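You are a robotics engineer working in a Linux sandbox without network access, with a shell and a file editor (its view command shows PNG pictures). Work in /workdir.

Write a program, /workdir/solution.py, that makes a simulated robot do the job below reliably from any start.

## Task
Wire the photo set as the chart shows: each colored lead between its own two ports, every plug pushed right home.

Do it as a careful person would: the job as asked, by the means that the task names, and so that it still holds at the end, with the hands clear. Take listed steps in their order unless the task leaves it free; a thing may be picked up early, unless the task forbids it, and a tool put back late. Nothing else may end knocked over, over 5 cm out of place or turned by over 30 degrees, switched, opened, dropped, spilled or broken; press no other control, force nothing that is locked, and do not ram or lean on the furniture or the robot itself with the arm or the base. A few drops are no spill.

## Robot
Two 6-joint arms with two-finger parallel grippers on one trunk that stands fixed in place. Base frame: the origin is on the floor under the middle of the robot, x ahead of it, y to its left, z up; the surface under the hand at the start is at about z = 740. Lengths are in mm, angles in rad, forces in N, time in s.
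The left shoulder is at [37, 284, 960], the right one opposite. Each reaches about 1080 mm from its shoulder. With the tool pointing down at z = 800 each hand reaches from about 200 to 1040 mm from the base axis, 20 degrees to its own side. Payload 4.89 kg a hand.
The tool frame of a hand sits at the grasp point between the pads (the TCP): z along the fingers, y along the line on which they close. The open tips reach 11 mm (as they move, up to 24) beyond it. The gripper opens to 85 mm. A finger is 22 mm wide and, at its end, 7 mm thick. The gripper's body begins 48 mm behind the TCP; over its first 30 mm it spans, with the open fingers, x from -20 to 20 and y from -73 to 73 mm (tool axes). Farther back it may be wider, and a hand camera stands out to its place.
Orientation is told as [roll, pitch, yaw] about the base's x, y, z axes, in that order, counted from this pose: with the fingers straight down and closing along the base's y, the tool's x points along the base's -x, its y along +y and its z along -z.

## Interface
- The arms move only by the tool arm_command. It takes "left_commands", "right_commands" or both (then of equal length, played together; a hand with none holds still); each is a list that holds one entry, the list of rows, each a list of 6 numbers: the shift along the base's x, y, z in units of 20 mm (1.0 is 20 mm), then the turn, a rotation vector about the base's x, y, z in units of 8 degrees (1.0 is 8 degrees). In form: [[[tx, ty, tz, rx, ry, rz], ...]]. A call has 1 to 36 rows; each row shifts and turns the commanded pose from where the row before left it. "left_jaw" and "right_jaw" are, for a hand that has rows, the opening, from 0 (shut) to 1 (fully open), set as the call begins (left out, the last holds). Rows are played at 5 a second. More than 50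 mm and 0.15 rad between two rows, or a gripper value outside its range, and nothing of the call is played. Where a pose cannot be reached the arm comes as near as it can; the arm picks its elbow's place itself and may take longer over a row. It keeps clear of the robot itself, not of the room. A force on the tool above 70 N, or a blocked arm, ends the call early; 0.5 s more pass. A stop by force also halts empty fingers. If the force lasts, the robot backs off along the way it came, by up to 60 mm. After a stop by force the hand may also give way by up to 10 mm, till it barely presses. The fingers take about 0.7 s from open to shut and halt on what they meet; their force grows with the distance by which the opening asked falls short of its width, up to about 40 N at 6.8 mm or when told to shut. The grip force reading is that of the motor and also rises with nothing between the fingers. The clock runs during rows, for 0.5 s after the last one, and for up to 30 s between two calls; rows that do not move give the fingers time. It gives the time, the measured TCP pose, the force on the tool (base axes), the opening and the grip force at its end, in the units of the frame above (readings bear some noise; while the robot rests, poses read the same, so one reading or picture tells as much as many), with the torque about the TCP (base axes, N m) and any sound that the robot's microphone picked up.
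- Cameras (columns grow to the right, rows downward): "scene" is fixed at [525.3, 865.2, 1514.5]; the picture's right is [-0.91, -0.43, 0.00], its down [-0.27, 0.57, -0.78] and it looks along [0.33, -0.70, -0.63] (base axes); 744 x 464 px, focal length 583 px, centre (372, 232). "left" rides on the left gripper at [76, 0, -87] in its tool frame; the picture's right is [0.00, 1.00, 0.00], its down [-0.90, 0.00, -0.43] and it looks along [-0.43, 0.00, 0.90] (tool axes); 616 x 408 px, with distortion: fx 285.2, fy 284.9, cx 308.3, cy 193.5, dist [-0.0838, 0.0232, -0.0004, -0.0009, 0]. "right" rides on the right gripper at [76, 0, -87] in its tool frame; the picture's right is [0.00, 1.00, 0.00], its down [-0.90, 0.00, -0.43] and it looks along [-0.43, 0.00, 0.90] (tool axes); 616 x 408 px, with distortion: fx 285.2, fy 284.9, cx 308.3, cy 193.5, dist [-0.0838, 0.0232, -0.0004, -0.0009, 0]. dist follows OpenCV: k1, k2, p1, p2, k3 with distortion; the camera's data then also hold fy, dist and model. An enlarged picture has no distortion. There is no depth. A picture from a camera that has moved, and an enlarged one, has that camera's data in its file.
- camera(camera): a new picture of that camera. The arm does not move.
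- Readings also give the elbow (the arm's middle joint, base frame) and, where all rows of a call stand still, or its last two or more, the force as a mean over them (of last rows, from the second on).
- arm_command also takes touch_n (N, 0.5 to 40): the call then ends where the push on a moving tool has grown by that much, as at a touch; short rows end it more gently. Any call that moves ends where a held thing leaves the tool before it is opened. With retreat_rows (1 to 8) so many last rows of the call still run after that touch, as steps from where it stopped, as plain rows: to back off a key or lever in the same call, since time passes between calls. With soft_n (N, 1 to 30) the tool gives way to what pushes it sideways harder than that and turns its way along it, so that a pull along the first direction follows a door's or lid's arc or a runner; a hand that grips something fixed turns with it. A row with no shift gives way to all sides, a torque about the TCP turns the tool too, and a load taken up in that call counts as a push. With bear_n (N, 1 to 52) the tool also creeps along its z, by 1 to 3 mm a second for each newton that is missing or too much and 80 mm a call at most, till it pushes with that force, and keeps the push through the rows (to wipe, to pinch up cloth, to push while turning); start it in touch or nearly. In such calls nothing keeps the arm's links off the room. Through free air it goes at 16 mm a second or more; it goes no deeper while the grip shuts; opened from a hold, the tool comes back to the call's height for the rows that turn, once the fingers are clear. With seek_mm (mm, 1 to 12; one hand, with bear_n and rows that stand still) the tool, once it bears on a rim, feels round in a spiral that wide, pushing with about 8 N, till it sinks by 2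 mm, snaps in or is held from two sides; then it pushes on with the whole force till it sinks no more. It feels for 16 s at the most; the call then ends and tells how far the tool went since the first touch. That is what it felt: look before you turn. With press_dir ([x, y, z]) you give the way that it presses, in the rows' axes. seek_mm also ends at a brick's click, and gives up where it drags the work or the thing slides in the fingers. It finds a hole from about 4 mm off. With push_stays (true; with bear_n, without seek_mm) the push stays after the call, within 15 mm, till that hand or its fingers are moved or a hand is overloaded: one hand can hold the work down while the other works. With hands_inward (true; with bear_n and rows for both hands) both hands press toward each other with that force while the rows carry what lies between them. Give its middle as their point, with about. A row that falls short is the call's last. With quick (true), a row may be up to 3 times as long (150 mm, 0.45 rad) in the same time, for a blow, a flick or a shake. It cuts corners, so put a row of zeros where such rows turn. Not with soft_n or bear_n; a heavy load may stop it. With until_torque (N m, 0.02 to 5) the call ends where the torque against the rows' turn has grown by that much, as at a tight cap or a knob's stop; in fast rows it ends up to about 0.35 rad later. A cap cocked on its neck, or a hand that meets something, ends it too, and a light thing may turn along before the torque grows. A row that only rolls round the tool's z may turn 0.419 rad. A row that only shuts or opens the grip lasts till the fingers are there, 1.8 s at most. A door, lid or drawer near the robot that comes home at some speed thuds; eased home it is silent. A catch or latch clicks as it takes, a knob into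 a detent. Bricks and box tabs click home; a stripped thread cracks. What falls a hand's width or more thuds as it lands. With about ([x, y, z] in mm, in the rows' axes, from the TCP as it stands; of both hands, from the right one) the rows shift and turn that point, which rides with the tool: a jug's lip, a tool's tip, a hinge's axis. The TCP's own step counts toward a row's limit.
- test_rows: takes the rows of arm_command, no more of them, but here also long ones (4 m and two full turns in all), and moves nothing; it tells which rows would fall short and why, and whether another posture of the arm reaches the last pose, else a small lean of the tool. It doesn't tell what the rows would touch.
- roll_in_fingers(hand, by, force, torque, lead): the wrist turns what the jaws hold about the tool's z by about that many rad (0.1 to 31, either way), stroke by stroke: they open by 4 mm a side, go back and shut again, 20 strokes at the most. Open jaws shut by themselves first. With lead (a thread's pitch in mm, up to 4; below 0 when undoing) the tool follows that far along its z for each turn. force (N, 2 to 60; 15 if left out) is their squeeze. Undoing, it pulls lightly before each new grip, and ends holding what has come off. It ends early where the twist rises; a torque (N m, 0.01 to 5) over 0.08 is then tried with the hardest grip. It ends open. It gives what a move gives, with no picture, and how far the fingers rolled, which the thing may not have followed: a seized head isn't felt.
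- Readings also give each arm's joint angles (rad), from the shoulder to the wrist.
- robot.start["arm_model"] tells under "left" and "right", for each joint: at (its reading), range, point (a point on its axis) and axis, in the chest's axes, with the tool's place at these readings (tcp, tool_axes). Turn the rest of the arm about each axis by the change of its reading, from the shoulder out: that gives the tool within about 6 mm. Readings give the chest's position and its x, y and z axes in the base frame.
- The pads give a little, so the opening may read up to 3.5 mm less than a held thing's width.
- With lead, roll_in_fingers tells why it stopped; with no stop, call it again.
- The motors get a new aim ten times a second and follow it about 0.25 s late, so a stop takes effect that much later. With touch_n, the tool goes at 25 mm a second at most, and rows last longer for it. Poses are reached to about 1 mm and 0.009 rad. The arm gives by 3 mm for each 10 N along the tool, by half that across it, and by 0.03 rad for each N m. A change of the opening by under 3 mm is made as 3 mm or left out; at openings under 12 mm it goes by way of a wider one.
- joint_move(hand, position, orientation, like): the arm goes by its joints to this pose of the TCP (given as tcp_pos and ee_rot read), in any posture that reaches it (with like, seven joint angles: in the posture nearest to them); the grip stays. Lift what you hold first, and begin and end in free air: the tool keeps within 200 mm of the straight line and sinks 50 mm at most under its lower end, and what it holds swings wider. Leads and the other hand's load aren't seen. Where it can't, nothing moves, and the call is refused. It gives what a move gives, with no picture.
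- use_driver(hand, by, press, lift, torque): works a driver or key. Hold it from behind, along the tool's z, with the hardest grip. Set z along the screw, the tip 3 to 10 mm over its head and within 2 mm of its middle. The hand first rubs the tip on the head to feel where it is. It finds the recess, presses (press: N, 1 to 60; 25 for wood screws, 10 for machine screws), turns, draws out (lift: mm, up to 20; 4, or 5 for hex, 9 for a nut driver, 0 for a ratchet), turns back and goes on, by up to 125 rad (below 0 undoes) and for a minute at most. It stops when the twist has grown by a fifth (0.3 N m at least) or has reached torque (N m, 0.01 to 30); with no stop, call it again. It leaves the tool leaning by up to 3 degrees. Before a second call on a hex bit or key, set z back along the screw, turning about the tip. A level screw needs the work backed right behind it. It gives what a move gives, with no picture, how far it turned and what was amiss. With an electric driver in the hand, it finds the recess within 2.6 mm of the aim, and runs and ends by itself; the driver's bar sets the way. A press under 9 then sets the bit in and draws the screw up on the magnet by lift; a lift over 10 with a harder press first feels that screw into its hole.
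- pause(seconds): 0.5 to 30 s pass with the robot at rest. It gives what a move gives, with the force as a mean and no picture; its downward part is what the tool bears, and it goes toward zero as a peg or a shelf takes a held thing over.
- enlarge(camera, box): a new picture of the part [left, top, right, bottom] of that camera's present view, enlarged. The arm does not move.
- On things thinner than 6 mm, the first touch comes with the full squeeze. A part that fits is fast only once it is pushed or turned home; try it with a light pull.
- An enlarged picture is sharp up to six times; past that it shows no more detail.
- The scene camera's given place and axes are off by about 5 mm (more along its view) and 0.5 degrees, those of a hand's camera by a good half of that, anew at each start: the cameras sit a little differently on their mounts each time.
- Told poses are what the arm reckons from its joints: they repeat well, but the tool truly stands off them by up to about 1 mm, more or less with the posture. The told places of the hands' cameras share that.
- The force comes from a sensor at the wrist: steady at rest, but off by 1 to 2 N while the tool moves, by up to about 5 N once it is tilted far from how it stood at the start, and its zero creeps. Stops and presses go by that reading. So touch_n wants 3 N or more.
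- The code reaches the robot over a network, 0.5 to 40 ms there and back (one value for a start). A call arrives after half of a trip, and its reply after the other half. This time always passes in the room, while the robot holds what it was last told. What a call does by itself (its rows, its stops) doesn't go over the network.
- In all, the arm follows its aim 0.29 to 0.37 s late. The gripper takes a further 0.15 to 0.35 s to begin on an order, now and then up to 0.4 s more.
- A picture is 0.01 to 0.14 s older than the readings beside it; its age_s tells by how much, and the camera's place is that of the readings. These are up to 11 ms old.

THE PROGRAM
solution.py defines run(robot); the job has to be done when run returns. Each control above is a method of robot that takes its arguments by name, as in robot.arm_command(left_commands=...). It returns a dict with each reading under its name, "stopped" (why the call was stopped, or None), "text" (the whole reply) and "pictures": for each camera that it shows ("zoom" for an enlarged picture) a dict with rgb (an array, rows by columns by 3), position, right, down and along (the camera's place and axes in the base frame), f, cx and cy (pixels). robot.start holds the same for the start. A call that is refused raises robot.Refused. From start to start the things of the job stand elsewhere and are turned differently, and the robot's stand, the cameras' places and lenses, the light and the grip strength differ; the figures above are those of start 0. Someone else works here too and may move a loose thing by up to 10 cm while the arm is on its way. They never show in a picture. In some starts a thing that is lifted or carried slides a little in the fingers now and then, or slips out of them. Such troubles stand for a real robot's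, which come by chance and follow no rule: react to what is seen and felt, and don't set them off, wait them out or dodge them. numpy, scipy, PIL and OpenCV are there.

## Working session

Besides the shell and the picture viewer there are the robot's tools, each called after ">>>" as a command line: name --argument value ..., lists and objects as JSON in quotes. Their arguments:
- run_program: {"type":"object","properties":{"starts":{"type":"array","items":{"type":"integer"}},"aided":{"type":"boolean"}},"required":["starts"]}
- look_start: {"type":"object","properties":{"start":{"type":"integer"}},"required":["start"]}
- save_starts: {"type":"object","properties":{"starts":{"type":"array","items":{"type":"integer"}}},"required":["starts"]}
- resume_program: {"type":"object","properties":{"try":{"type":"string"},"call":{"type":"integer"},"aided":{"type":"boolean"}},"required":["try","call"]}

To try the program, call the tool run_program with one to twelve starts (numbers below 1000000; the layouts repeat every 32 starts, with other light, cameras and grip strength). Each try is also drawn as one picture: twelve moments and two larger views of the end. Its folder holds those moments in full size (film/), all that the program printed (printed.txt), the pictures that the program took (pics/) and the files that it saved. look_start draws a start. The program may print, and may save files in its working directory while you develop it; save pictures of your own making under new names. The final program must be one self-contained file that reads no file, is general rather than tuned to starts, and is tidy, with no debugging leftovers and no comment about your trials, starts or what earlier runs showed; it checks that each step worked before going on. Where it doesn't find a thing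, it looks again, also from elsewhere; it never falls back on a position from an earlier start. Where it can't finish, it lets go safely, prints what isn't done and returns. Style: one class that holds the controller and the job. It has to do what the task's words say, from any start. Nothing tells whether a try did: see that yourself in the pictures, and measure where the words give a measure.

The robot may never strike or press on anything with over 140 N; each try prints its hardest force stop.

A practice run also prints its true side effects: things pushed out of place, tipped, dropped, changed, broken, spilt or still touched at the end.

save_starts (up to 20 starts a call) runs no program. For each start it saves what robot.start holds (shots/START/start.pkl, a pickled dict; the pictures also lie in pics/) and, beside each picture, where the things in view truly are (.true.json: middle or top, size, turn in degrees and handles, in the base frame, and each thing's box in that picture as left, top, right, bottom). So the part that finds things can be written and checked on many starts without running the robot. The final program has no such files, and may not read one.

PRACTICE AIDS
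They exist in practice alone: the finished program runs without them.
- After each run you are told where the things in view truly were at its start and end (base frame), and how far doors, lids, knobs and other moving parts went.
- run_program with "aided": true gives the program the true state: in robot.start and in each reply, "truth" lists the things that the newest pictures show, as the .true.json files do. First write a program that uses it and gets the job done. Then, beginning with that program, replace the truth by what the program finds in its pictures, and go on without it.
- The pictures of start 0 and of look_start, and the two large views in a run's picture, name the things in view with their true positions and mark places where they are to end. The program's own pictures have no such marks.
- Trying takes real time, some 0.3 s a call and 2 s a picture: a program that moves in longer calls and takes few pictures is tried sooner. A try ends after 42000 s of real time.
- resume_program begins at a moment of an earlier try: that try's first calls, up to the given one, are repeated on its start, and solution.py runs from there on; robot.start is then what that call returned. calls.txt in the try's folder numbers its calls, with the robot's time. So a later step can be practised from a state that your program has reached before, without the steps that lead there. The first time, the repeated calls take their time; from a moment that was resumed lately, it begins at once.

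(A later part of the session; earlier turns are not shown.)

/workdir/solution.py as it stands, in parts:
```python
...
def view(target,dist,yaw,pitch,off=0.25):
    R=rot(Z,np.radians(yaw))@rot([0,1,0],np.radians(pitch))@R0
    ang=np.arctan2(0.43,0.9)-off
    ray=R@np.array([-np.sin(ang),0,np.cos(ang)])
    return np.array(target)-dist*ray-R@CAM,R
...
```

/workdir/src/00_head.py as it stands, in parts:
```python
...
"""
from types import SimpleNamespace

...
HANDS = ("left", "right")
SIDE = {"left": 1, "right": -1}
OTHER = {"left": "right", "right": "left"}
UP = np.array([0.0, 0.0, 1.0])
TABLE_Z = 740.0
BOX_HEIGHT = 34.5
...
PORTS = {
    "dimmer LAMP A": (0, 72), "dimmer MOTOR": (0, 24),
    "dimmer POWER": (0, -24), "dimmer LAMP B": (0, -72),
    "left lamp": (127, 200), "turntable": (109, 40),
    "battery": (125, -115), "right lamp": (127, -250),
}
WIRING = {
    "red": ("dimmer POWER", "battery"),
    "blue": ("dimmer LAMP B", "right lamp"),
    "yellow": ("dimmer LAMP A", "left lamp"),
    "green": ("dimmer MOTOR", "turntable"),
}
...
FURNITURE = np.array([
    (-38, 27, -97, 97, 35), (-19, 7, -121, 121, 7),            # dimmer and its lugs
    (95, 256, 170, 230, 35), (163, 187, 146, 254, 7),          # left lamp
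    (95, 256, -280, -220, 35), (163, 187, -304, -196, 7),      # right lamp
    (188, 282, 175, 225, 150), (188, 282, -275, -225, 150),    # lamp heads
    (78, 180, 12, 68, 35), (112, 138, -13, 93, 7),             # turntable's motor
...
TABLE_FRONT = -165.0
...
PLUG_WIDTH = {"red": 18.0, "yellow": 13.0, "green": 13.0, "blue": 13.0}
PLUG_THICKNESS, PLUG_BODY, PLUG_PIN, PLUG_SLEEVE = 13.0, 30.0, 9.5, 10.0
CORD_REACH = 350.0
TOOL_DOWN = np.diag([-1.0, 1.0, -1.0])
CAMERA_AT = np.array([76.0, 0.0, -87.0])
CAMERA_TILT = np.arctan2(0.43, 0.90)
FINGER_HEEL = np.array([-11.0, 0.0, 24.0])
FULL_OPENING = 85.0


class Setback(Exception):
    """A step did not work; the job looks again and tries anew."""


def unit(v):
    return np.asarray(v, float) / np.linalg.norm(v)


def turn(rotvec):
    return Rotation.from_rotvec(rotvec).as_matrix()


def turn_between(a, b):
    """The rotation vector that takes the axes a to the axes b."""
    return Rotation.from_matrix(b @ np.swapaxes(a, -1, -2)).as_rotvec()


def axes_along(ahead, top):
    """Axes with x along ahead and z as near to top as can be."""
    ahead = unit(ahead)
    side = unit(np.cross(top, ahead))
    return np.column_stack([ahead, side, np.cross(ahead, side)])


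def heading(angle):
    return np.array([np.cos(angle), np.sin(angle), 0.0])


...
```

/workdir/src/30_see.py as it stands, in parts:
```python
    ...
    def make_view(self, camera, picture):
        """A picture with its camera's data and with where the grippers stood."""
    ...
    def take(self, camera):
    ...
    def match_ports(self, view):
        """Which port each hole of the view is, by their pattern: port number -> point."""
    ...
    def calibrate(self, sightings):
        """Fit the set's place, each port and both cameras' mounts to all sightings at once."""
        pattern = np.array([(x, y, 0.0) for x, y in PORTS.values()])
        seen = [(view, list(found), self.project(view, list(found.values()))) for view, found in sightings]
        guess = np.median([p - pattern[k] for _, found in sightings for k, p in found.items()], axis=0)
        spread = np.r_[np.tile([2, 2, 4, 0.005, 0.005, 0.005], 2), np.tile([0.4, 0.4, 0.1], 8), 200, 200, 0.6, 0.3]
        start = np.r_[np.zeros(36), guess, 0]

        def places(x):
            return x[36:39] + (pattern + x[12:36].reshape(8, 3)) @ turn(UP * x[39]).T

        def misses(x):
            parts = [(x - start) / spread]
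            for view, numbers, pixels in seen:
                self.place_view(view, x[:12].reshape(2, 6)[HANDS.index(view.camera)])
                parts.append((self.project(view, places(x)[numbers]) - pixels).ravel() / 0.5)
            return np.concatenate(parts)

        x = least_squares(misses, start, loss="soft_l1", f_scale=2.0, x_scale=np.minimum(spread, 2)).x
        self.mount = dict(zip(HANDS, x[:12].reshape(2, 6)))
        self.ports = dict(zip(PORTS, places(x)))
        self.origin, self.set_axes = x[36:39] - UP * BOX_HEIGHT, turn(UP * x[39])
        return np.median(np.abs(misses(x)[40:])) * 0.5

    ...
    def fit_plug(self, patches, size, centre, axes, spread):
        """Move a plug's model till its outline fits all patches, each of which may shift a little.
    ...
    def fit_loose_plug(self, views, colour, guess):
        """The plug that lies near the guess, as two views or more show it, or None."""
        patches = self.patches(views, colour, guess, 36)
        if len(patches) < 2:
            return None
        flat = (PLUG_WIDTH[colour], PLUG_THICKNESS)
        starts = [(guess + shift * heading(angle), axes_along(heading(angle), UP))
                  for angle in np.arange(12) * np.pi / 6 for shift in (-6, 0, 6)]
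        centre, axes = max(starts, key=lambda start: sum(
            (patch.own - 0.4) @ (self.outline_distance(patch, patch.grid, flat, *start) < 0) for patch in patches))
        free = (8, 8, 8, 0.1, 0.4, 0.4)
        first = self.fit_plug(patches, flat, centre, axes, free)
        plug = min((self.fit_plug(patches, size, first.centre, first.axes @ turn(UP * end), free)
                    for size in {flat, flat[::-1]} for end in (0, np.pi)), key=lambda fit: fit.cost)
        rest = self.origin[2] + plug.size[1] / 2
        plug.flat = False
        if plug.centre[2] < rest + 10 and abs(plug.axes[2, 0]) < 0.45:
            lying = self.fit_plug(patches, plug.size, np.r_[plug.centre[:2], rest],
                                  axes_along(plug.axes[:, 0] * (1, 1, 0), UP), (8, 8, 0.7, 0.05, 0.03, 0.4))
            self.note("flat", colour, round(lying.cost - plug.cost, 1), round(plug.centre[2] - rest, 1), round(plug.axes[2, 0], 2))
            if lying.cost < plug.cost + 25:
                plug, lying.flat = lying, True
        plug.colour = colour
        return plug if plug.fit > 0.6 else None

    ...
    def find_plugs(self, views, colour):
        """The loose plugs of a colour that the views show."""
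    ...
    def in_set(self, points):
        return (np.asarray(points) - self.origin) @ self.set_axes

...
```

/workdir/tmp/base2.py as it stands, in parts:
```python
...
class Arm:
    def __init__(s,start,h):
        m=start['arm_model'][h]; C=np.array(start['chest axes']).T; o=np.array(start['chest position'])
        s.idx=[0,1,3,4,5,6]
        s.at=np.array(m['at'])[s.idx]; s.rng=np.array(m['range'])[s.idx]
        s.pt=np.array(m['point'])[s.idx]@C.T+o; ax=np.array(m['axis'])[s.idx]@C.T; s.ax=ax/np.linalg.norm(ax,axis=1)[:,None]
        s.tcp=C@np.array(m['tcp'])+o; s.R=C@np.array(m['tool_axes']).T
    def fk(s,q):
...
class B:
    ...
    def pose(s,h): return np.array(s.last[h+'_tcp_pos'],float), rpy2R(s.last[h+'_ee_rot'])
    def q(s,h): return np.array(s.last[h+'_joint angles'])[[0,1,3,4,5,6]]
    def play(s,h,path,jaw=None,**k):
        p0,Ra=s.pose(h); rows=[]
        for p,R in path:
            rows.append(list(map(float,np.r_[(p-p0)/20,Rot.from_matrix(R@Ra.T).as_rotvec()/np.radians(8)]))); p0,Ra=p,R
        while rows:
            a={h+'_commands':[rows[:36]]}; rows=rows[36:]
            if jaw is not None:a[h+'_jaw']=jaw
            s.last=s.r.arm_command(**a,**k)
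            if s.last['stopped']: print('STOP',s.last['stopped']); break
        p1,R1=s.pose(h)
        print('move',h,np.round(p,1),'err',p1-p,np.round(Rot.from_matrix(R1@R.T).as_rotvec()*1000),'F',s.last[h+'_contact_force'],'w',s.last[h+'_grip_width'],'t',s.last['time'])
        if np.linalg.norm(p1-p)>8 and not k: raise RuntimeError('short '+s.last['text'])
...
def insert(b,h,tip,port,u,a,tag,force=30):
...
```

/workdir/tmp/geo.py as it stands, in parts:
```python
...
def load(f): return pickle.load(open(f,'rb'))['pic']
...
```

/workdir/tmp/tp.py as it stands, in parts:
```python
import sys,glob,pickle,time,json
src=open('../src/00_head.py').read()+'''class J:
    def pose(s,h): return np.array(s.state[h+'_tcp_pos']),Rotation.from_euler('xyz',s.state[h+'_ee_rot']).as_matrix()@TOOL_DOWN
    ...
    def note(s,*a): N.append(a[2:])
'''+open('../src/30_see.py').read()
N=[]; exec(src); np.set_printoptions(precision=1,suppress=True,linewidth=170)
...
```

```bash
cd /workdir && python3 - <<'E'
s=open('src/00_head.py').read()
s=s.replace('''class Setback(Exception):
    """A step did not work; the job looks again and tries anew."""


''','')
s=s.replace('''FULL_OPENING = 85.0
''','''FULL_OPENING = 85.0
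MOVING_JOINTS = [0, 1, 3, 4, 5, 6]
''')
s=s.replace('''def axes_along(ahead, top):''','''def angle_about(axis, a, b):
    """The turn about the axis that takes the direction a to the direction b."""
    return np.arctan2(np.cross(a, b) @ axis, np.sum(a * b, axis=-1) - (a @ axis) * (b @ axis))


def rotate(axes, vectors):
    return np.einsum("...ij,...j->...i", axes, vectors)


def axes_along(ahead, top):''')
open('src/00_head.py','w').write(s)
E
cat > src/10_init.py <<'E'


class Wirer:
    """The controller and the job. A step that fails raises RuntimeError, and the job looks again."""

    def __init__(self, robot):
        self.robot = robot
        self.state = robot.start
        self.arms = {hand: self.read_arm(hand) for hand in HANDS}
        self.mount = {hand: np.zeros(6) for hand in HANDS}
        self.white = {hand: np.full(3, 180.0) for hand in HANDS}
        self.origin, self.set_axes, self.ports = None, np.eye(3), {}
        self.wired = {}
        self.loose = {colour: [] for colour in WIRING}
        self.held = {hand: None for hand in HANDS}
        self.failures = {}

    def call(self, name, **arguments):
        self.state = getattr(self.robot, name)(**arguments)
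        return self.state

    def pose(self, hand):
        axes = Rotation.from_euler("xyz", self.state[hand + "_ee_rot"]).as_matrix() @ TOOL_DOWN
        return np.array(self.state[hand + "_tcp_pos"], float), axes

    def opening(self, hand):
        return self.state[hand + "_grip_width"]

E
cat > src/20_move.py <<'E'
    # ------------------------------------------------------------------ the arms

    def read_arm(self, hand):
        """The arm's joints as they stand at the start, in the base frame."""
        model = self.robot.start["arm_model"][hand]
        chest, chest_axes = np.array(self.state["chest position"]), np.array(self.state["chest axes"])
        at, limits, points, lines = (np.array(model[key], float)[MOVING_JOINTS]
                                     for key in ("at", "range", "point", "axis"))
        points, lines = chest + points @ chest_axes, np.array([unit(line) for line in lines @ chest_axes])
        limits = limits + (0.06, -0.06)
        limits[2, 0], limits[4] = 0.25, (0.3, np.pi - 0.3)
        return SimpleNamespace(
            at=at, limits=limits, points=points, lines=lines, tcp=chest + model["tcp"] @ chest_axes,
            axes=Rotation.from_matrix((model["tool_axes"] @ chest_axes).T).as_matrix(),
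            wrist=points[5] + lines[5] * ((points[4] - points[5]) @ lines[5]))

    def forward(self, hand, joints):
        """For rows of joint angles: the tool's places, its axes and the places of the joints."""
        arm = self.arms[hand]
        axes, shift, points = np.tile(np.eye(3), (len(joints), 1, 1)), 0, []
        for point, line, angles in zip(arm.points, arm.lines, (joints - arm.at).T):
            points.append(axes @ point + shift)
            step = turn(line * angles[:, None])
            shift, axes = shift + rotate(axes, point - step @ point), axes @ step
        points.insert(5, axes @ arm.wrist + shift)
        return axes @ arm.tcp + shift, axes @ arm.axes, np.stack(points, axis=1)

    def inverse(self, hand, places, axes):
        """Joint angles for rows of tool poses, in the posture that the arm starts in, and which exist."""
        arm = self.arms[hand]
        (pan, lift, bend, pitch, swing, roll), points = arm.lines, arm.points
        change = axes @ arm.axes.T
        wrist = places + change @ (arm.wrist - arm.tcp) - points[0]
        home = arm.wrist - points[0]
        aside = home @ lift
        ahead = np.sqrt(np.maximum(np.sum(np.cross(wrist, pan) ** 2, axis=1) - aside ** 2, 1))
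        panned = angle_about(pan, ahead[:, None] * unit(home - aside * lift - (home @ pan) * pan) + aside * lift, wrist)
        undo = turn(-pan * panned[:, None])
        wrist, change = points[0] + rotate(undo, wrist), undo @ change
        pitched = angle_about(lift, np.cross(lift, roll), np.cross(lift, change @ roll))
        link = turn(lift * pitched[:, None])
        change = np.swapaxes(link, 1, 2) @ change
        swung = angle_about(swing, roll, change @ roll)
        rolled = angle_about(roll, swing, turn(-swing * swung[:, None]) @ change @ swing)
        span = wrist - link @ (arm.wrist - points[3]) - points[1]
        upper, fore = points[2] - points[1], points[3] - points[2]
        a, b, c = (np.linalg.norm(np.cross(v, lift), axis=-1) for v in (upper, fore, span))
        bent = np.arccos(np.clip((c * c - a * a - b * b) / (2 * a * b), -1, 1)) - angle_about(bend, upper, fore)
        lifted = angle_about(lift, upper + turn(bend * bent[:, None]) @ fore, span)
        joints = arm.at + np.column_stack(
            [panned, lifted, bent, (pitched - lifted - bent * (bend @ lift)) * (pitch @ lift), swung, rolled])
        middle = arm.limits.mean(axis=1)
        joints = middle + (joints - middle + np.pi) % (2 * np.pi) - np.pi
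        return joints, np.all((joints > arm.limits[:, 0]) & (joints < arm.limits[:, 1]), axis=1)

    def joints(self, hand):
        return np.array(self.state[hand + "_joint angles"], float)[MOVING_JOINTS]

    # ------------------------------------------------------------------ keeping clear

    @staticmethod
    def finger_tip(opening):
        return FINGER_HEEL[2] - 13 * (opening / FULL_OPENING) ** 2.3

    def gripper_balls(self, opening):
        """The gripper as balls (x, y, z, radius) in the tool's frame; the pads' come first."""
        half, tip = opening / 2, self.finger_tip(opening)
        pad = [(x, half + 3.7, tip - back, 4) for x in (-7.5, 0, 7.5) for back in (3.5, 11, 19)]
        finger = [(-5, half + 5, tip - 26, 9), (5, half + 5, tip - 26, 9), (0, half + 13, tip - 43, 16),
                  (0, half + 18, tip - 57, 20), (0, half / 2 + 32, -50, 22), (0, 48, -69, 24),
                  (0, 20, -72, 29), (0, 12, -97, 38)]
        body = [(0, 0, -128, 49), (80, 0, -97, 26), (55, 0, -112, 20), (-42, 0, -100, 24)]
        mirror = np.array([(1, 1, 1, 1), (1, -1, 1, 1)])[:, None]
        return np.vstack([*(pad * mirror), *(finger * mirror), body])

    def balls(self, hand, joints, opening, plug=None):
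        """Gripper, arm and held plug as balls in the base frame, for rows of joint angles."""
        places, axes, points = self.forward(hand, joints)
        tool = self.gripper_balls(opening)
        if plug is not None:
            tool = np.vstack([tool, [(*(plug.centre + plug.axes[:, 0] * ahead), radius)
                                     for ahead, radius in ((21, 4), (8, 8), (-8, 8))]])
        links = [points[:, i] + share * (points[:, i + 1] - points[:, i])
                 for i, shares in ((2, (0, 0.2, 0.4, 0.6, 0.8)), (3, (0.15, 0.55)), (4, (-0.1, 0.5)), (5, (-0.1, 0.6)))
                 for share in shares]
        centres = np.concatenate([places[:, None] + tool[:, :3] @ np.swapaxes(axes, 1, 2), np.stack(links, axis=1)], axis=1)
        return centres, np.r_[tool[:, 3], np.full(len(links), 62.0)]

    def clearance(self, hand, joints, opening, plug=None, ignore=(), working=False):
        """The least gap to everything known, for rows of joint angles.

        Ports and loose plugs in ignore don't count. For a hand at work, the surface
        under the pads doesn't count either, since they are meant to come close to it.
        """
        centres, radii = self.balls(hand, joints, opening, plug)
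        other, other_radii = self.balls(OTHER[hand], self.joints(OTHER[hand])[None], self.opening(OTHER[hand]))
        things = [(*centre, radius + 15) for centre, radius in zip(other[0], other_radii) if radius > 15]
        things = [] if working else things
        things += [(*(loose.centre + loose.axes[:, 0] * ahead), radius + loose.size[0] / 2 - 6.5)
                   for plugs in self.loose.values() for loose in plugs if all(loose is not each for each in ignore)
                   for ahead, radius in ((20, 3), (9, 7.5), (0, 7.5), (-9, 7.5), (-19, 4))]
        gaps = np.full(centres.shape[:2], 1000.0)
        for *centre, radius in things:
            gaps = np.minimum(gaps, np.linalg.norm(centres - centre, axis=-1) - radius)
        if self.origin is None:
            return np.minimum(gaps, centres[..., 2] - TABLE_Z - 2 * BOX_HEIGHT - 130 * (centres[..., 0] > 850)
                              ).__sub__(radii).min(axis=1)
        boxes = [(TABLE_FRONT, 1000, -1000, 1000, 0), *FURNITURE]
        for port in set(self.wired) - {each for each in ignore if isinstance(each, str)}:
            x, y = PORTS[port]
            boxes += [(x - 9, x + 9, y - 8, y + 8, BOX_HEIGHT + PLUG_BODY), (x - 3, x + 3, y - 3, y + 3, BOX_HEIGHT + 55)]
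        x, y, z = np.moveaxis(self.in_set(centres), -1, 0)
        for near, far, right, left, top in boxes:
            dx, dy, dz = np.maximum(near - x, x - far), np.maximum(right - y, y - left), z - top
            outside = np.sqrt(np.maximum(dx, 0) ** 2 + np.maximum(dy, 0) ** 2 + np.maximum(dz, 0) ** 2)
            gap = outside + np.minimum(np.maximum(np.maximum(dx, dy), dz), 0)
            if working:
                gap = np.where((dz - radii > 0) & (radii < 10), 1000, gap)
            gaps = np.minimum(gaps, gap)
        return (gaps - radii).min(axis=1)

    # ------------------------------------------------------------------ moving

    @staticmethod
    def line(start, goal, shares):
        """Poses at these shares of the straight way between two poses."""
        return (start[0] + shares[:, None] * (goal[0] - start[0]),
                turn(shares[:, None] * turn_between(start[1], goal[1])) @ start[1])

    def route(self, hand, start, goal, opening, plug=None):
        """A way between two poses that the arm can follow clear of everything, or None."""
        ends, exists = self.inverse(hand, np.array([start[0], goal[0]]), np.array([start[1], goal[1]]))
        if not exists[1]:
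            return None
        margin = min(15.0, self.clearance(hand, ends, opening, plug).min() - 1)
        anchors = [self.ports[port] + UP * PLUG_BODY for port in (WIRING[plug.colour] if plug else ())
                   if port in self.wired]
        time = np.linspace(0, 1, 321)
        for height in (0, 30, 60, 100, 150, 220):
            rise = 0.2 if height else 1e-6
            shares = np.clip((time - rise / 2) / (1 - rise), 0, 1)
            straight = self.line(start, goal, shares)
            swung = self.forward(hand, ends[0] + shares[:, None] * (ends[1] - ends[0]))
            swung_places = swung[0] + self.line((start[0] - swung[0][0], start[1]), (goal[0] - swung[0][-1], goal[1]), shares)[0]
            swung_places[:, 2] = straight[0][:, 2]
            arc = height * np.clip(np.minimum(time, 1 - time) / rise, 0, 1)[:, None] * UP
            for places, axes in (straight, (straight[0], swung[1]), (swung_places, swung[1])):
                places = places + arc
                joints, exists = self.inverse(hand, places[::5], axes[::5])
                pull = [np.linalg.norm(places - anchor, axis=1) for anchor in anchors]
                if (exists[2:].all() and np.abs(np.diff(joints, axis=0)).max() < 0.3
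                        and all(each.max() < max(CORD_REACH, each[0] + 10) for each in pull)
                        and self.clearance(hand, joints, opening, plug).min() >= margin):
                    return places, axes
        return None

    def play(self, hand, places, axes, stride=40.0, **options):
        """Follow a finely sampled way, in rows of about stride mm. Tells why it stopped, if it did."""
        effort = np.maximum(np.linalg.norm(np.diff(places, axis=0), axis=1) / stride,
                            np.linalg.norm(turn_between(axes[:-1], axes[1:]), axis=1) / 0.11)
        kept = 1 + np.flatnonzero(np.diff(np.floor(np.cumsum(effort)), append=np.inf))
        place, tool = self.pose(hand)
        places, axes = np.vstack([place, places[kept]]), np.concatenate([[tool], axes[kept]])
        rows = np.column_stack([np.diff(places, axis=0) / 20, turn_between(axes[:-1], axes[1:]) / np.radians(8)])
        for first in range(0, len(rows), 36):
            if self.call("arm_command", **{hand + "_commands": [rows[first:first + 36].tolist()]}, **options)["stopped"]:
                return self.state["stopped"]
        place, tool = self.pose(hand)
        if np.linalg.norm(place - places[-1]) > 8 or np.linalg.norm(turn_between(tool, axes[-1])) > 0.06:
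            return "it fell short"
        return None

    def slide(self, hand, place, axes=None, **options):
        """Move straight. Tells why it stopped, if it did."""
        start = self.pose(hand)
        goal = place, start[1] if axes is None else axes
        return self.play(hand, *self.line(start, goal, np.linspace(0, 1, 201)), **options)

    def travel(self, hand, goal, opening=None, **options):
        """Go to a pose by a clear way, opening the jaws so far as it begins."""
        way = self.route(hand, self.pose(hand), goal, max(self.opening(hand), opening or 0), self.held[hand])
        if way is None:
            raise RuntimeError(f"no clear way for the {hand} hand")
        if opening is not None:
            options[hand + "_jaw"] = opening / FULL_OPENING
        stopped = self.play(hand, *way, **options)
        if stopped:
            raise RuntimeError(f"the {hand} hand did not arrive: {stopped}")

    def hold_still(self, hand, rows, **options):
        return self.call("arm_command", **{hand + "_commands": [[[0.0] * 6] * rows]}, **options)

    def set_jaws(self, hand, opening):
        self.hold_still(hand, 4, **{hand + "_jaw": opening / FULL_OPENING})

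    def park(self, hand):
        """Take the hand out of the way, to its own side."""
        place = np.array([520.0, 430.0 * SIDE[hand], 1020.0])
        if np.linalg.norm(self.pose(hand)[0] - place) > 20:
            self.travel(hand, (place, TOOL_DOWN))

E
cat > tmp/tk.py <<'E'
import pickle,time,types
src=''.join(open('../src/'+f).read() for f in('00_head.py','10_init.py','20_move.py','30_see.py'))
exec(src); np.set_printoptions(precision=2,suppress=True,linewidth=170)
r=types.SimpleNamespace(start=pickle.load(open('../shots/0/start.pkl','rb')))
w=Wirer(r); rng=np.random.default_rng(0)
for h in HANDS:
    a=w.arms[h]; q=rng.uniform(a.limits[:,0],a.limits[:,1],(2000,6)); q[:,0]*=.3; q[:,1]=rng.uniform(0,1.2,2000); q[:,2]=rng.uniform(.4,1.8,2000)
    t=time.time(); p,R,P=w.forward(h,q); q2,ok=w.inverse(h,p,R); print(time.time()-t,ok.mean(),np.percentile(np.abs(q2-q).max(1),[50,90,99,100]))
    p2,R2,_=w.forward(h,q2); print(np.percentile(np.linalg.norm(p2-p,axis=1),[50,99]))
    print(w.forward(h,w.joints(h)[None])[2][0], w.pose(h)[0])
E
cd tmp && python3 tk.py
```

```text
0.004435539245605469 1.0 [0. 0. 0. 0.]
[0.04 0.07]
[[  60.07  420.08  959.9 ]
 [  36.9   283.99  959.9 ]
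 [  60.92  412.82 1384.9 ]
 [ 443.84  347.72 1331.68]
 [ 422.57  222.53 1331.68]
 [ 521.12  205.71 1331.88]
 [ 521.32  205.69 1231.83]] [ 521.3  205.7 1089.3]
0.0041735172271728516 1.0 [0. 0. 0. 0.]
[0.01 0.02]
[[  59.73 -419.92  959.9 ]
 [  62.69 -281.93  959.9 ]
 [ 177.75 -415.45 1368.18]
 [ 562.84 -423.7  1295.24]
 [ 565.48 -296.7  1295.24]
 [ 665.48 -298.86 1295.32]
 [ 665.56 -298.88 1195.32]] [ 665.9 -298.7 1053.2]
```

```bash
cd /workdir && python3 - <<'E'
s=open('src/20_move.py').read()
s=s.replace('''            return np.minimum(gaps, centres[..., 2] - TABLE_Z - 2 * BOX_HEIGHT - 130 * (centres[..., 0] > 850)
                              ).__sub__(radii).min(axis=1)
''','''            return (np.minimum(gaps, centres[..., 2] - TABLE_Z - 160) - radii).min(axis=1)
''')
open('src/20_move.py','w').write(s)
s=open('src/00_head.py').read()
s=s.replace('from types import','from collections import Counter\nfrom types import')
s=s.replace('''MOVING_JOINTS = [0, 1, 3, 4, 5, 6]
''','''MOVING_JOINTS = [0, 1, 3, 4, 5, 6]

# Ways to hold a plug: the fingers' slant to it (degrees), the camera over (1) or behind (-1) it, and a cost.
HOLDS = ((38, 1, 0.0), (45, 1, 0.3), (52, 1, 0.7), (52, -1, 1.0), (60, -1, 1.2), (70, -1, 1.6), (80, -1, 2.2), (90, -1, 3.0))
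# Where a hand looks from: distance, turn toward its own side and forward tilt (degrees).
PORT_STANCES = ((370, 0, 18), (330, -50, 22), (300, 35, 12))
PLUG_STANCES = ((360, 0, 0), (320, -60, 15), (320, 50, 15), (300, -25, 25), (300, 25, 25), (400, 0, 25))
''')
open('src/00_head.py','w').write(s)
s=open('src/10_init.py').read()
s=s.replace('self.failures = {}','self.failures = Counter()')
open('src/10_init.py','w').write(s)
s=open('src/30_see.py').read()
s=s.replace('''            self.note("flat", colour, round(lying.cost - plug.cost, 1), round(plug.centre[2] - rest, 1), round(plug.axes[2, 0], 2))
            if lying.cost < plug.cost + 25:
''','''            if lying.cost < plug.cost + 20 or (plug.centre[2] < rest + 2.5 and lying.cost < plug.cost + 60):
''')
s=s.replace('200, 200, 0.6, 0.3]','200, 200, 0.25, 0.3]')
open('src/30_see.py','w').write(s)
E
cat > src/40_job.py <<'E'

    # ------------------------------------------------------------------ looking around

    def look(self, hand, target, stances, count=3):
        """Pictures of the target from the first stances that the hand can get to."""
        self.park(OTHER[hand])
        views = []
        for distance, swing, tilt in stances:
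            axes = turn(UP * np.radians(swing) * SIDE[hand]) @ turn((0, -np.radians(tilt), 0)) @ TOOL_DOWN
            sight = np.array([-np.sin(CAMERA_TILT - 0.25), 0, np.cos(CAMERA_TILT - 0.25)])
            goal = target - axes @ (CAMERA_AT + distance * sight), axes
            joints, exists = self.inverse(hand, goal[0][None], axes[None])
            if len(views) < count and exists[0] and self.clearance(hand, joints, self.opening(hand))[0] > 40:
                try:
                    self.travel(hand, goal)
                except RuntimeError:
                    continue
                views.append(self.take(hand))
        return views

    def find_set(self):
        """Look over the table till both cameras have seen the ports from several sides."""
        sightings = []
        for ahead, aside in ((850, 30), (800, 170), (800, -110), (720, 30)):
            for hand in HANDS:
                target = np.array([ahead, aside, TABLE_Z + BOX_HEIGHT])
                sightings += [(view, self.match_ports(view)) for view in self.look(hand, target, PORT_STANCES)]
            sightings = [(view, found) for view, found in sightings if found]
            if all(sum(view.camera == hand for view, _ in sightings) >= 2 for hand in HANDS):
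                if self.calibrate(sightings) < 0.6:
                    return
        raise RuntimeError("the ports were not found")

    def open_ports(self, colour):
        return [port for port in WIRING[colour] if port not in self.wired]

    def find_lead(self, colour):
        """Look for the lead's loose plugs, first on its own side of the set, then elsewhere."""
        side = np.sign(np.mean([PORTS[port][1] for port in WIRING[colour]]))
        self.loose = {each: [] for each in WIRING}
        for x, y in ((-20, 190), (0, 0), (-20, 380), (-20, -190), (-20, -380)):
            hand = "left" if side * (y + 1) > 0 else "right"
            views = self.look(hand, self.origin + self.set_axes @ (x, y * side, 0), PLUG_STANCES)
            for each in WIRING:
                if self.open_ports(each) and not self.loose[each]:
                    self.loose[each] = self.find_plugs(views, each)
            if self.loose[colour]:
                return
        raise RuntimeError(f"no loose {colour} plug was found")

    # ------------------------------------------------------------------ choosing hand, hold and port

    @staticmethod
    def in_hand(plug, quarter, slant, camera):
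        """The plug as it lies in the tool's frame when so held, by its sides or its top and bottom."""
        size = plug.size[::-1] if quarter % 2 else plug.size
        sin, cos = np.sin(np.radians(slant)), np.cos(np.radians(slant))
        axes = np.array([(camera * sin, 0, camera * cos), (0, -camera, 0), (cos, 0, -sin)])
        axes[1] = np.cross(axes[2], axes[0])
        heel = np.array([PLUG_BODY / 2 - 3 - 22 * sin, 0, 1.5 - size[1] / 2])
        return SimpleNamespace(colour=plug.colour, size=size, axes=axes,
                               centre=FINGER_HEEL * (camera, 1, 1) - axes @ heel)

    @staticmethod
    def tool_pose(held, centre, axes):
        """The tool's pose that puts the held plug at this centre, with these axes."""
        tool = axes @ held.axes.T
        return centre - tool @ held.centre, tool

    def pose_costs(self, hand, places, axes, shifts, opening, ignore):
        """How awkward each working pose is, with its way in and out: infinite where it can't be."""
        gaps, costs = [], 0
        for shift in shifts:
            joints, exists = self.inverse(hand, places + shift, axes)
            gaps.append(np.where(exists, self.clearance(hand, joints, opening, ignore=ignore, working=True), -1))
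            costs = np.maximum(costs, 4 * np.maximum(0.6 - joints[:, 2], 0) + 2 * np.maximum(np.abs(joints[:, 5]) - 2.7, 0))
        gaps = np.min(gaps, axis=0)
        return np.where(gaps > 1, costs + np.maximum(10 - gaps, 0) / 4, np.inf)

    def seats(self, hand, held, port):
        """The ways to set the held plug in the port: cost, the side its back faces and the tool's pose."""
        leans = np.arange(24) * np.pi / 12
        if held.size[0] != held.size[1]:
            leans = leans[6::12] if held.size[0] > held.size[1] else leans[::12]
        centre = self.ports[port] + UP * PLUG_BODY / 2
        poses = [self.tool_pose(held, centre, axes_along(-UP, self.set_axes @ heading(lean))) for lean in leans]
        places, axes = (np.array(part) for part in zip(*poses))
        costs = self.pose_costs(hand, places, axes, (0, 40 * UP, -40 * axes[:, :, 2]), held.size[0] + 12, [port])
        return [(cost + self.failures[port, hand, round(lean, 1)], lean, pose)
                for cost, lean, pose in zip(costs, leans, poses) if np.isfinite(cost)]

    def grasps(self, hand, plug):
        """The ways that the hand can take the plug."""
        for quarter in range(4):
            axes = plug.axes @ turn((quarter * np.pi / 2, 0, 0))
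            if abs(axes[2, 1]) > 0.75:
                continue
            for slant, camera, cost in HOLDS:
                held = self.in_hand(plug, quarter, slant, camera)
                place, tool = self.tool_pose(held, plug.centre, axes)
                for play, extra in ((18, 0), (11, 1)):
                    opening = held.size[0] + play
                    awkward = self.pose_costs(hand, place[None], tool[None], (0, 20 * UP, 60 * UP), opening, [plug])[0]
                    key = plug.colour, hand, slant, camera
                    if np.isfinite(awkward):
                        yield SimpleNamespace(hand=hand, plug=plug, quarter=quarter, held=held, pose=(place, tool), key=key,
                                              opening=opening, cost=cost + extra + awkward + self.failures[key])

    def plan(self, colour):
        """The least awkward way to take one of the lead's loose plugs to one of its open ports."""
        options, seats = [], {}
        plugs = sorted(self.loose[colour], key=lambda plug: -plug.centre[0])
        for order, plug in enumerate(plugs):
            for grasp in (grasp for hand in HANDS for grasp in self.grasps(hand, plug)):
                for port in self.open_ports(colour):
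                    key = grasp.key, grasp.held.size, port
                    if key not in seats:
                        seats[key] = self.seats(grasp.hand, grasp.held, port)
                    for cost, lean, pose in seats[key]:
                        twist = np.arccos(heading(lean) @ self.set_axes.T @ plug.axes[:, 0] * 0.999)
                        cost += grasp.cost + 0.4 * twist + 0.5 * order + 6 * port.startswith("dimmer")
                        options.append((cost, grasp, port, lean, pose))
        for cost, grasp, port, lean, pose in sorted(options, key=lambda option: option[0])[:12]:
            self.park(OTHER[grasp.hand])
            lifted, over = (grasp.pose[0] + 60 * UP, grasp.pose[1]), (pose[0] + 40 * UP, pose[1])
            if self.route(grasp.hand, lifted, over, grasp.held.size[0], grasp.held):
                self.note("plan", colour, port, grasp.key, "open", grasp.opening, "lean", np.degrees(lean), "cost", cost)
                return grasp, port, lean
        raise RuntimeError(f"no way to take a {colour} plug to its port")

    # ------------------------------------------------------------------ one plug

    def pick(self, grasp):
        """Look at the plug once more from just above, take it and lift it."""
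        hand, plug = grasp.hand, grasp.plug
        self.travel(hand, (grasp.pose[0] + 60 * UP, grasp.pose[1]), grasp.opening)
        patches = self.patches([self.take(hand)], plug.colour, plug.centre, 36)
        if not patches:
            raise RuntimeError("the plug is no longer there")
        if plug.flat:
            plug.centre[2] = self.origin[2] + plug.size[1] / 2
            plug.axes = axes_along(plug.axes[:, 0] * (1, 1, 0), UP)
        spread = (4, 4, 0.05, 0.005, 0.005, 0.15) if plug.flat else (2, 2, 1, 0.05, 0.05, 0.1)
        seen = self.fit_plug(patches, plug.size, plug.centre, plug.axes, spread)
        self.note("close", seen.centre, seen.centre - plug.centre, turn_between(plug.axes, seen.axes), "fit", seen.fit, plug.flat)
        if seen.fit < 0.5 or np.linalg.norm(seen.centre - plug.centre) > 10:
            raise RuntimeError("the plug has moved")
        place, tool = self.tool_pose(grasp.held, seen.centre, seen.axes @ turn((grasp.quarter * np.pi / 2, 0, 0)))
        stopped = self.slide(hand, place + 20 * UP, tool, touch_n=8) or self.slide(hand, place, stride=3, touch_n=5)
        if stopped:
            self.note("touch", self.pose(hand)[0] - place, stopped)
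            if np.linalg.norm(self.pose(hand)[0] - place) > 5:
                raise RuntimeError("something is in the fingers' way")
            self.slide(hand, self.pose(hand)[0] + UP)
        self.set_jaws(hand, 0)
        self.loose[plug.colour] = [each for each in self.loose[plug.colour] if each is not plug]
        self.note("grip", self.opening(hand), self.state[hand + "_gripper_force"])
        if abs(self.opening(hand) - grasp.held.size[0]) > 2:
            raise RuntimeError("the fingers did not close on the plug")
        self.held[hand] = grasp.held
        if self.slide(hand, place + 60 * UP, touch_n=15):
            raise RuntimeError("the lead is caught")
        self.check_hold(hand)

    def check_hold(self, hand):
        if self.opening(hand) < self.held[hand].size[0] - 3.5:
            self.held[hand] = None
            raise RuntimeError("the plug slipped out of the fingers")

    def insert(self, hand, port, lean):
        """Carry the held plug to the port, feel it into the hole and push it home."""
        held = self.held[hand]
        place, tool = self.tool_pose(held, self.ports[port] + UP * PLUG_BODY / 2,
                                     axes_along(-UP, self.set_axes @ heading(lean)))
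        self.travel(hand, (place + 40 * UP, tool), touch_n=15)
        self.check_hold(hand)
        self.probe("hover", hand)
        for reach, force in ((5, 35), (8, 50)):
            stopped = self.slide(hand, place + (PLUG_PIN + 3) * UP, tool, touch_n=5)
            reply = self.hold_still(hand, 3, bear_n=force, seek_mm=reach, press_dir=[0, 0, -1])
            self.note("seek", stopped, self.pose(hand)[0] - place, reply.get("heard"), reply.get(f"the {hand} tool went since the first touch"), reply["stopped"])
            if reply.get("heard") == "snap":
                self.wired[port] = held.colour
                break
            self.slide(hand, self.pose(hand)[0] + 15 * UP, touch_n=15)
        else:
            raise RuntimeError(f"the plug did not go into {port}")
        self.let_go(hand)

    def let_go(self, hand):
        """Open the fingers, draw them back off the plug and rise."""
        self.set_jaws(hand, self.held[hand].size[0] + 12)
        self.held[hand] = None
        place, tool = self.pose(hand)
        stopped = self.slide(hand, place - 40 * tool[:, 2], touch_n=10)
        stopped = stopped or self.slide(hand, place - 40 * tool[:, 2] + 40 * UP, touch_n=10)
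        if stopped:
            self.note("retreat", stopped)

    def recover(self):
        for hand in HANDS:
            if self.held[hand] is not None:
                self.probe("lost", hand)
                self.let_go(hand)
            elif self.pose(hand)[0][2] < self.origin[2] + 80:
                self.set_jaws(hand, 35)
                self.slide(hand, self.pose(hand)[0] + 70 * UP, touch_n=10)

    def wire_plug(self, colour):
        self.find_lead(colour)
        self.probe("found", None)
        grasp, port, lean = self.plan(colour)
        self.failures.update([grasp.key, (port, grasp.hand, round(lean, 1))])
        self.pick(grasp)
        self.insert(grasp.hand, port, lean)
        self.failures.subtract([grasp.key, (port, grasp.hand, round(lean, 1))])

    def run(self):
        self.find_set()
        self.note("origin", self.origin)
        for colour in ("red", "green", "blue", "yellow"):
            while self.open_ports(colour) and self.failures[colour] < 2:
                try:
                    self.wire_plug(colour)
                except RuntimeError as trouble:
                    self.note("TROUBLE", colour, trouble)
                    self.failures[colour] += 1
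                    self.recover()
        for hand in HANDS:
            self.park(hand)
        print("open:", [port for port in PORTS if port not in self.wired])
E
cat > src/90_dev.py <<'E'


import pickle, time, traceback
np.set_printoptions(precision=2, suppress=True, linewidth=200)


class Dev(Wirer):
    def __init__(self, robot):
        self.log = open("log.txt", "w")
        self.n = 0
        super().__init__(robot)

    def call(self, name, **arguments):
        self.n += 1
        reply = super().call(name, **arguments)
        if reply.get("heard") or (reply["stopped"] and "seek_mm" not in arguments):
            self.note("  call", name, [k for k in arguments], reply.get("heard"), reply["stopped"])
        if name in ("camera", "enlarge"):
            pickle.dump(({k: v for k, v in reply.items() if k != "pictures"},
                         {c: {k: v for k, v in p.items() if k != "rgb"} for c, p in reply["pictures"].items()},
                         self.mount, self.origin, self.set_axes, self.ports, dict(self.wired), self.held),
                        open(f"s{self.n:03d}.pkl", "wb"))
        return reply

    def note(self, *words):
        print(f"[{self.n} t{self.state['time']:.0f}]", *[round(float(w), 2) if isinstance(w, (float, np.floating)) else w for w in words], file=self.log, flush=True)

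    def probe(self, tag, hand):
        if tag == "found":
            for colour, plugs in self.loose.items():
                for p in plugs:
                    self.note("  loose", colour, self.in_set(p.centre).round(), "dir", round(np.degrees(np.arctan2(p.axes[1, 0], p.axes[0, 0]))),
                              "tilt", np.degrees(np.arcsin(p.axes[2, :2])).round(), p.size, "fit", p.fit, p.flat)
            return
        held = self.held[hand]
        if "truth" in self.robot.start and held is not None:
            place, tool = self.pose(hand)
            middle = place + tool @ (held.centre + 4.75 * held.axes[:, 0])
            self.take(hand)
            for t in self.state["truth"]:
                if t["name"] == held.colour + " plug" and np.linalg.norm(t["centre"] - middle) < 40:
                    self.note("  truth", tag, "off(plug axes)", (t["centre"] - middle) @ tool @ held.axes, "tilt", t["tilt"], "yaw", t["yaw"])


def run(robot):
    job = Dev(robot)
    began = time.process_time()
    try:
        job.run()
    except Exception:
        traceback.print_exc(file=job.log)
        print(traceback.format_exc()[-300:])
    job.note("end cpu", time.process_time() - began)
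E
cat > build.sh <<'E'
#!/bin/sh
cd /workdir && cat src/00_head.py src/10_init.py src/20_move.py src/30_see.py src/40_job.py src/90_dev.py > solution.py && python3 -m py_compile solution.py && rm -rf __pycache__
E
chmod +x build.sh && ./build.sh
cat > tmp/tplan.py <<'E'
import pickle,time,types,json,sys
src=''.join(open('../src/'+f).read() for f in('00_head.py','10_init.py','20_move.py','30_see.py','40_job.py'))
exec(src); np.set_printoptions(precision=2,suppress=True,linewidth=170)
class W(Wirer):
    def note(s,*a): print('  ',*[round(float(w),1) if isinstance(w,float) else w for w in a])
    def park(s,h):
        q,_=s.inverse(h,np.array([[520.0, 430.0 * SIDE[h], 1020.0]]),TOOL_DOWN[None]); s.state[h+'_joint angles']=np.insert(q[0],2,0)
for n in map(int,sys.argv[1:]):
    r=types.SimpleNamespace(start=pickle.load(open(f'../shots/{n}/start.pkl','rb')))
    w=W(r)
    T={tuple(t['centre']):t for c in ('scene','left','right') for t in json.load(open(f'../shots/{n}/pics/000_{c}.true.json'))['things'] if 'plug' in t['name']}
    oy=float(open('oy.txt').read().split()[n]); w.origin=np.array([788,oy,740.]); w.ports={k:w.origin+(x,y,34.5) for k,(x,y) in PORTS.items()}
    for t in T.values():
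        c=t['name'].split()[0]; d=heading(np.radians(t['yaw']+90))
        w.loose[c].append(SimpleNamespace(colour=c,size=(PLUG_WIDTH[c],13.),centre=np.r_[(t['centre']-4.75*d)[:2],746.5],axes=axes_along(d,UP),flat=True))
    print(n,oy); t0=time.time()
    for c in WIRING:
        try: w.plan(c)
        except RuntimeError as e: print('   ',e,[(w.in_set(p.centre).round(),p.axes[:2,0]) for p in w.loose[c]])
    print(time.time()-t0)
E
cd tmp && python3 - <<'E'
import pickle,types
src=''.join(open('../src/'+f).read() for f in('00_head.py','10_init.py','20_move.py','30_see.py'))
exec(src)
out=[]
for n in range(32):
    r=types.SimpleNamespace(start=pickle.load(open(f'../shots/{n}/start.pkl','rb'))); w=Wirer(r); ys=[]
    for c in HANDS:
        f=w.match_ports(w.make_view(c,r.start['pictures'][c])); P=list(PORTS.values())
        ys+=[p[1]-P[k][1] for k,p in f.items()]
    if not ys:
        w.mount['scene']=np.zeros(6); f=w.match_ports(w.make_view('scene',r.start['pictures']['scene'])); ys=[p[1]-P[k][1] for k,p in f.items()]
    out.append(np.median(ys) if ys else np.nan)
print(np.round(out))
E
```

```text
[-17.  22. 137.  29.  36. -17.  29.  26. -29.  29. -24. -79.  73.  21.
  31.  30.  29.  35.  37.  29.  44.  28.  87. -30. 145.  81. -76.  27.
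  26.  27.  29. 131.]
```

```bash
cd /workdir/tmp && python3 -c "
v=[-17,22,137,29,36,-17,29,26,-29,29,-24,-79,73,21,31,30,29,35,37,29,44,28,87,-30,145,81,-76,27,26,27,29,131]
print(*[min((-71,-21,30,80,129),key=lambda o:abs(o-x)) for x in v])" > oy.txt; python3 tplan.py 0 1 2 3 5 11 24 29 31
```

```text
0 -21.0
   plan red battery ('red', 'right', 38, 1) open 36.0 lean 270.0 cost 2.5
   plan blue right lamp ('blue', 'right', 38, 1) open 31.0 lean 105.0 cost 0.6
   plan yellow left lamp ('yellow', 'left', 38, 1) open 31.0 lean 240.0 cost 0.7
   plan green turntable ('green', 'left', 38, 1) open 31.0 lean 225.0 cost 0.3
2.4006547927856445
1 30.0
   plan red battery ('red', 'right', 38, 1) open 36.0 lean 270.0 cost 2.4
   plan blue right lamp ('blue', 'right', 38, 1) open 31.0 lean 120.0 cost 0.8
   plan yellow left lamp ('yellow', 'left', 60, -1) open 31.0 lean 240.0 cost 2.2
   plan green turntable ('green', 'left', 38, 1) open 31.0 lean 225.0 cost 0.3
2.361306667327881
2 129.0
   plan red battery ('red', 'right', 38, 1) open 36.0 lean 270.0 cost 2.8
   plan blue right lamp ('blue', 'right', 38, 1) open 31.0 lean 120.0 cost 1.1
    no way to take a yellow plug to its port [(array([ 56., 170.,   6.]), array([-0.19, -0.98])), (array([109., 159.,   6.]), array([-0.19, -0.98]))]
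   plan green turntable ('green', 'left', 38, 1) open 31.0 lean 240.0 cost 0.4
2.256553888320923
3 30.0
   plan red battery ('red', 'right', 38, 1) open 36.0 lean 270.0 cost 2.9
   plan blue right lamp ('blue', 'right', 60, -1) open 31.0 lean 120.0 cost 1.2
   plan yellow left lamp ('yellow', 'left', 38, 1) open 31.0 lean 255.0 cost 0.5
   plan green turntable ('green', 'left', 38, 1) open 31.0 lean 225.0 cost 0.5
2.468501567840576
5 -21.0
   plan red battery ('red', 'right', 38, 1) open 36.0 lean 270.0 cost 2.5
   plan blue right lamp ('blue', 'right', 38, 1) open 31.0 lean 105.0 cost 0.7
   plan yellow left lamp ('yellow', 'left', 38, 1) open 31.0 lean 240.0 cost 0.2
   plan green turntable ('green', 'left', 38, 1) open 31.0 lean 225.0 cost 0.5
2.440403699874878
11 -71.0
   plan red battery ('red', 'right', 38, 1) open 36.0 lean 270.0 cost 2.4
   plan blue right lamp ('blue', 'right', 38, 1) open 31.0 lean 105.0 cost 0.5
   plan yellow left lamp ('yellow', 'left', 38, 1) open 31.0 lean 240.0 cost 0.8
   plan green turntable ('green', 'left', 38, 1) open 31.0 lean 210.0 cost 0.6
2.4573230743408203
24 129.0
   plan red battery ('red', 'right', 38, 1) open 36.0 lean 270.0 cost 2.7
   plan blue right lamp ('blue', 'right', 38, 1) open 31.0 lean 120.0 cost 0.9
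   plan yellow left lamp ('yellow', 'left', 38, 1) open 31.0 lean 255.0 cost 0.2
   plan green turntable ('green', 'left', 38, 1) open 31.0 lean 240.0 cost 0.1
2.446317434310913
29 30.0
   plan red battery ('red', 'right', 38, 1) open 36.0 lean 270.0 cost 2.4
   plan blue right lamp ('blue', 'right', 45, 1) open 31.0 lean 120.0 cost 0.8
   plan yellow left lamp ('yellow', 'left', 38, 1) open 31.0 lean 255.0 cost 0.4
   plan green turntable ('green', 'left', 38, 1) open 31.0 lean 225.0 cost 0.1
2.4079339504241943
31 129.0
   plan red battery ('red', 'right', 38, 1) open 36.0 lean 270.0 cost 2.5
   plan blue right lamp ('blue', 'right', 38, 1) open 31.0 lean 120.0 cost 1.0
   plan yellow left lamp ('yellow', 'left', 38, 1) open 31.0 lean 255.0 cost 0.6
   plan green turntable ('green', 'left', 38, 1) open 31.0 lean 240.0 cost 0.3
2.483520746231079
```

>>> run_program --starts '[0]' --aided true

```text
start 0: the program crashed; ended at 4 s after 3 calls; force stops 0; side effects: none; picture: runs/009_start0/film.png
truly, at the start (base frame, mm): yellow lead middle [821.0, 275.0, 742.0]; yellow plug middle [775.0, 147.0, 746.0], turned 172.0 degrees; yellow plug middle [829.0, 139.0, 746.0], turned 172.0 degrees; green lead middle [724.0, 285.0, 742.0]; green plug middle [679.0, 156.0, 746.0], turned 172.0 degrees; green plug middle [733.0, 149.0, 746.0], turned 172.0 degrees; red lead middle [665.0, -322.0, 742.0]; red plug middle [652.0, -187.0, 746.0], turned -6.0 degrees; red plug middle [705.0, -193.0, 746.0], turned -6.0 degrees; blue lead middle [817.0, -377.0, 742.0]; blue plug middle [795.0, -242.0, 746.0], turned -2.0 degrees; blue plug middle [849.0, -244.0, 746.0], turned -2.0 degrees
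truly, at the end (base frame, mm): yellow lead middle [821.0, 275.0, 742.0]; yellow plug middle [775.0, 147.0, 746.0], turned 172.0 degrees; yellow plug middle [829.0, 139.0, 746.0], turned 172.0 degrees; green lead middle [724.0, 285.0, 742.0]; green plug middle [679.0, 156.0, 746.0], turned 172.0 degrees; green plug middle [733.0, 149.0, 746.0], turned 172.0 degrees; red lead middle [665.0, -322.0, 742.0]; red plug middle [652.0, -187.0, 746.0], turned -6.0 degrees; red plug middle [705.0, -193.0, 746.0], turned -6.0 degrees; blue lead middle [817.0, -377.0, 742.0]; blue plug middle [795.0, -242.0, 746.0], turned -2.0 degrees; blue plug middle [849.0, -244.0, 746.0], turned -2.0 degrees; sample mug middle [1033.0, 2.0, 830.0], turned -70.0 degrees
nd), self.opening(hand)) for hand in HANDS])
                ~~~~~~~~~^^^^^^
  File "solution.py", line 129, in pose
    axes = Rotation.from_euler("xyz", self.state[hand + "_ee_rot"]).as_matrix() @ TOOL_DOWN
                                      ~~~~~~~~~~^^^^^^^^^^^^^^^^^^
KeyError: 'left_ee_rot'

Traceback (most recent call last):
  File "solution.py", line 948, in run
    job.note("end cpu", time.process_time() - began)
    ~~~~~~~~^^^^^^^^^^^^^^^^^^^^^^^^^^^^^^^^^^^^^^^^
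  File "solution.py", line 921, in note
    print(f"[{self.n} t{self.state['time']:.0f}]", *[round(float(w), 2) if isinstance(w, (float, np.floating)) else w for w in words], file=self.log, flush=True)
                        ~~~~~~~~~~^^^^^^^^
KeyError: 'time'
```

```bash
cd /workdir && python3 - <<'E'
s=open('src/10_init.py').read()
s=s.replace('''        self.state = getattr(self.robot, name)(**arguments)
        return self.state
''','''        reply = getattr(self.robot, name)(**arguments)
        self.state = {**self.state, **reply}
        return reply
''')
open('src/10_init.py','w').write(s)
s=open('src/90_dev.py').read()
s=s.replace('for k, v in reply.items() if k != "pictures"}','for k, v in self.state.items() if k != "pictures"}')
open('src/90_dev.py','w').write(s)
E
./build.sh
```

```text
(no output)
```

>>> run_program --starts '[0]' --aided true

```text
start 0: the program ran to its end; ended at 523 s after 201 calls; force stops 1, the hardest at 81 N; side effects: none; picture: runs/010_start0/film.png
truly, at the start (base frame, mm): yellow lead middle [821.0, 275.0, 742.0]; yellow plug middle [775.0, 147.0, 746.0], turned 172.0 degrees; yellow plug middle [829.0, 139.0, 746.0], turned 172.0 degrees; green lead middle [724.0, 285.0, 742.0]; green plug middle [679.0, 156.0, 746.0], turned 172.0 degrees; green plug middle [733.0, 149.0, 746.0], turned 172.0 degrees; red lead middle [665.0, -322.0, 742.0]; red plug middle [652.0, -187.0, 746.0], turned -6.0 degrees; red plug middle [705.0, -193.0, 746.0], turned -6.0 degrees; blue lead middle [817.0, -377.0, 742.0]; blue plug middle [795.0, -242.0, 746.0], turned -2.0 degrees; blue plug middle [849.0, -244.0, 746.0], turned -2.0 degrees
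truly, at the end (base frame, mm): yellow lead middle [893.0, 136.0, 779.0]; yellow plug middle [915.0, 179.0, 785.0], turned 151.0 degrees; yellow plug middle [817.0, 27.0, 780.0], turned 0.0 degrees; green lead middle [924.0, 107.0, 792.0]; green plug middle [897.0, 20.0, 785.0], turned 107.0 degrees; green plug middle [912.0, 2.0, 781.0], turned 124.0 degrees; red lead middle [881.0, -135.0, 795.0]; red plug middle [788.0, -45.0, 785.0], turned 180.0 degrees; red plug middle [913.0, -136.0, 786.0], turned 180.0 degrees; blue lead middle [814.0, -225.0, 791.0]; blue plug middle [915.0, -270.0, 784.0], turned 29.0 degrees; blue plug middle [788.0, -93.0, 785.0], turned -162.0 degrees
open: ['dimmer LAMP A', 'dimmer MOTOR']
```

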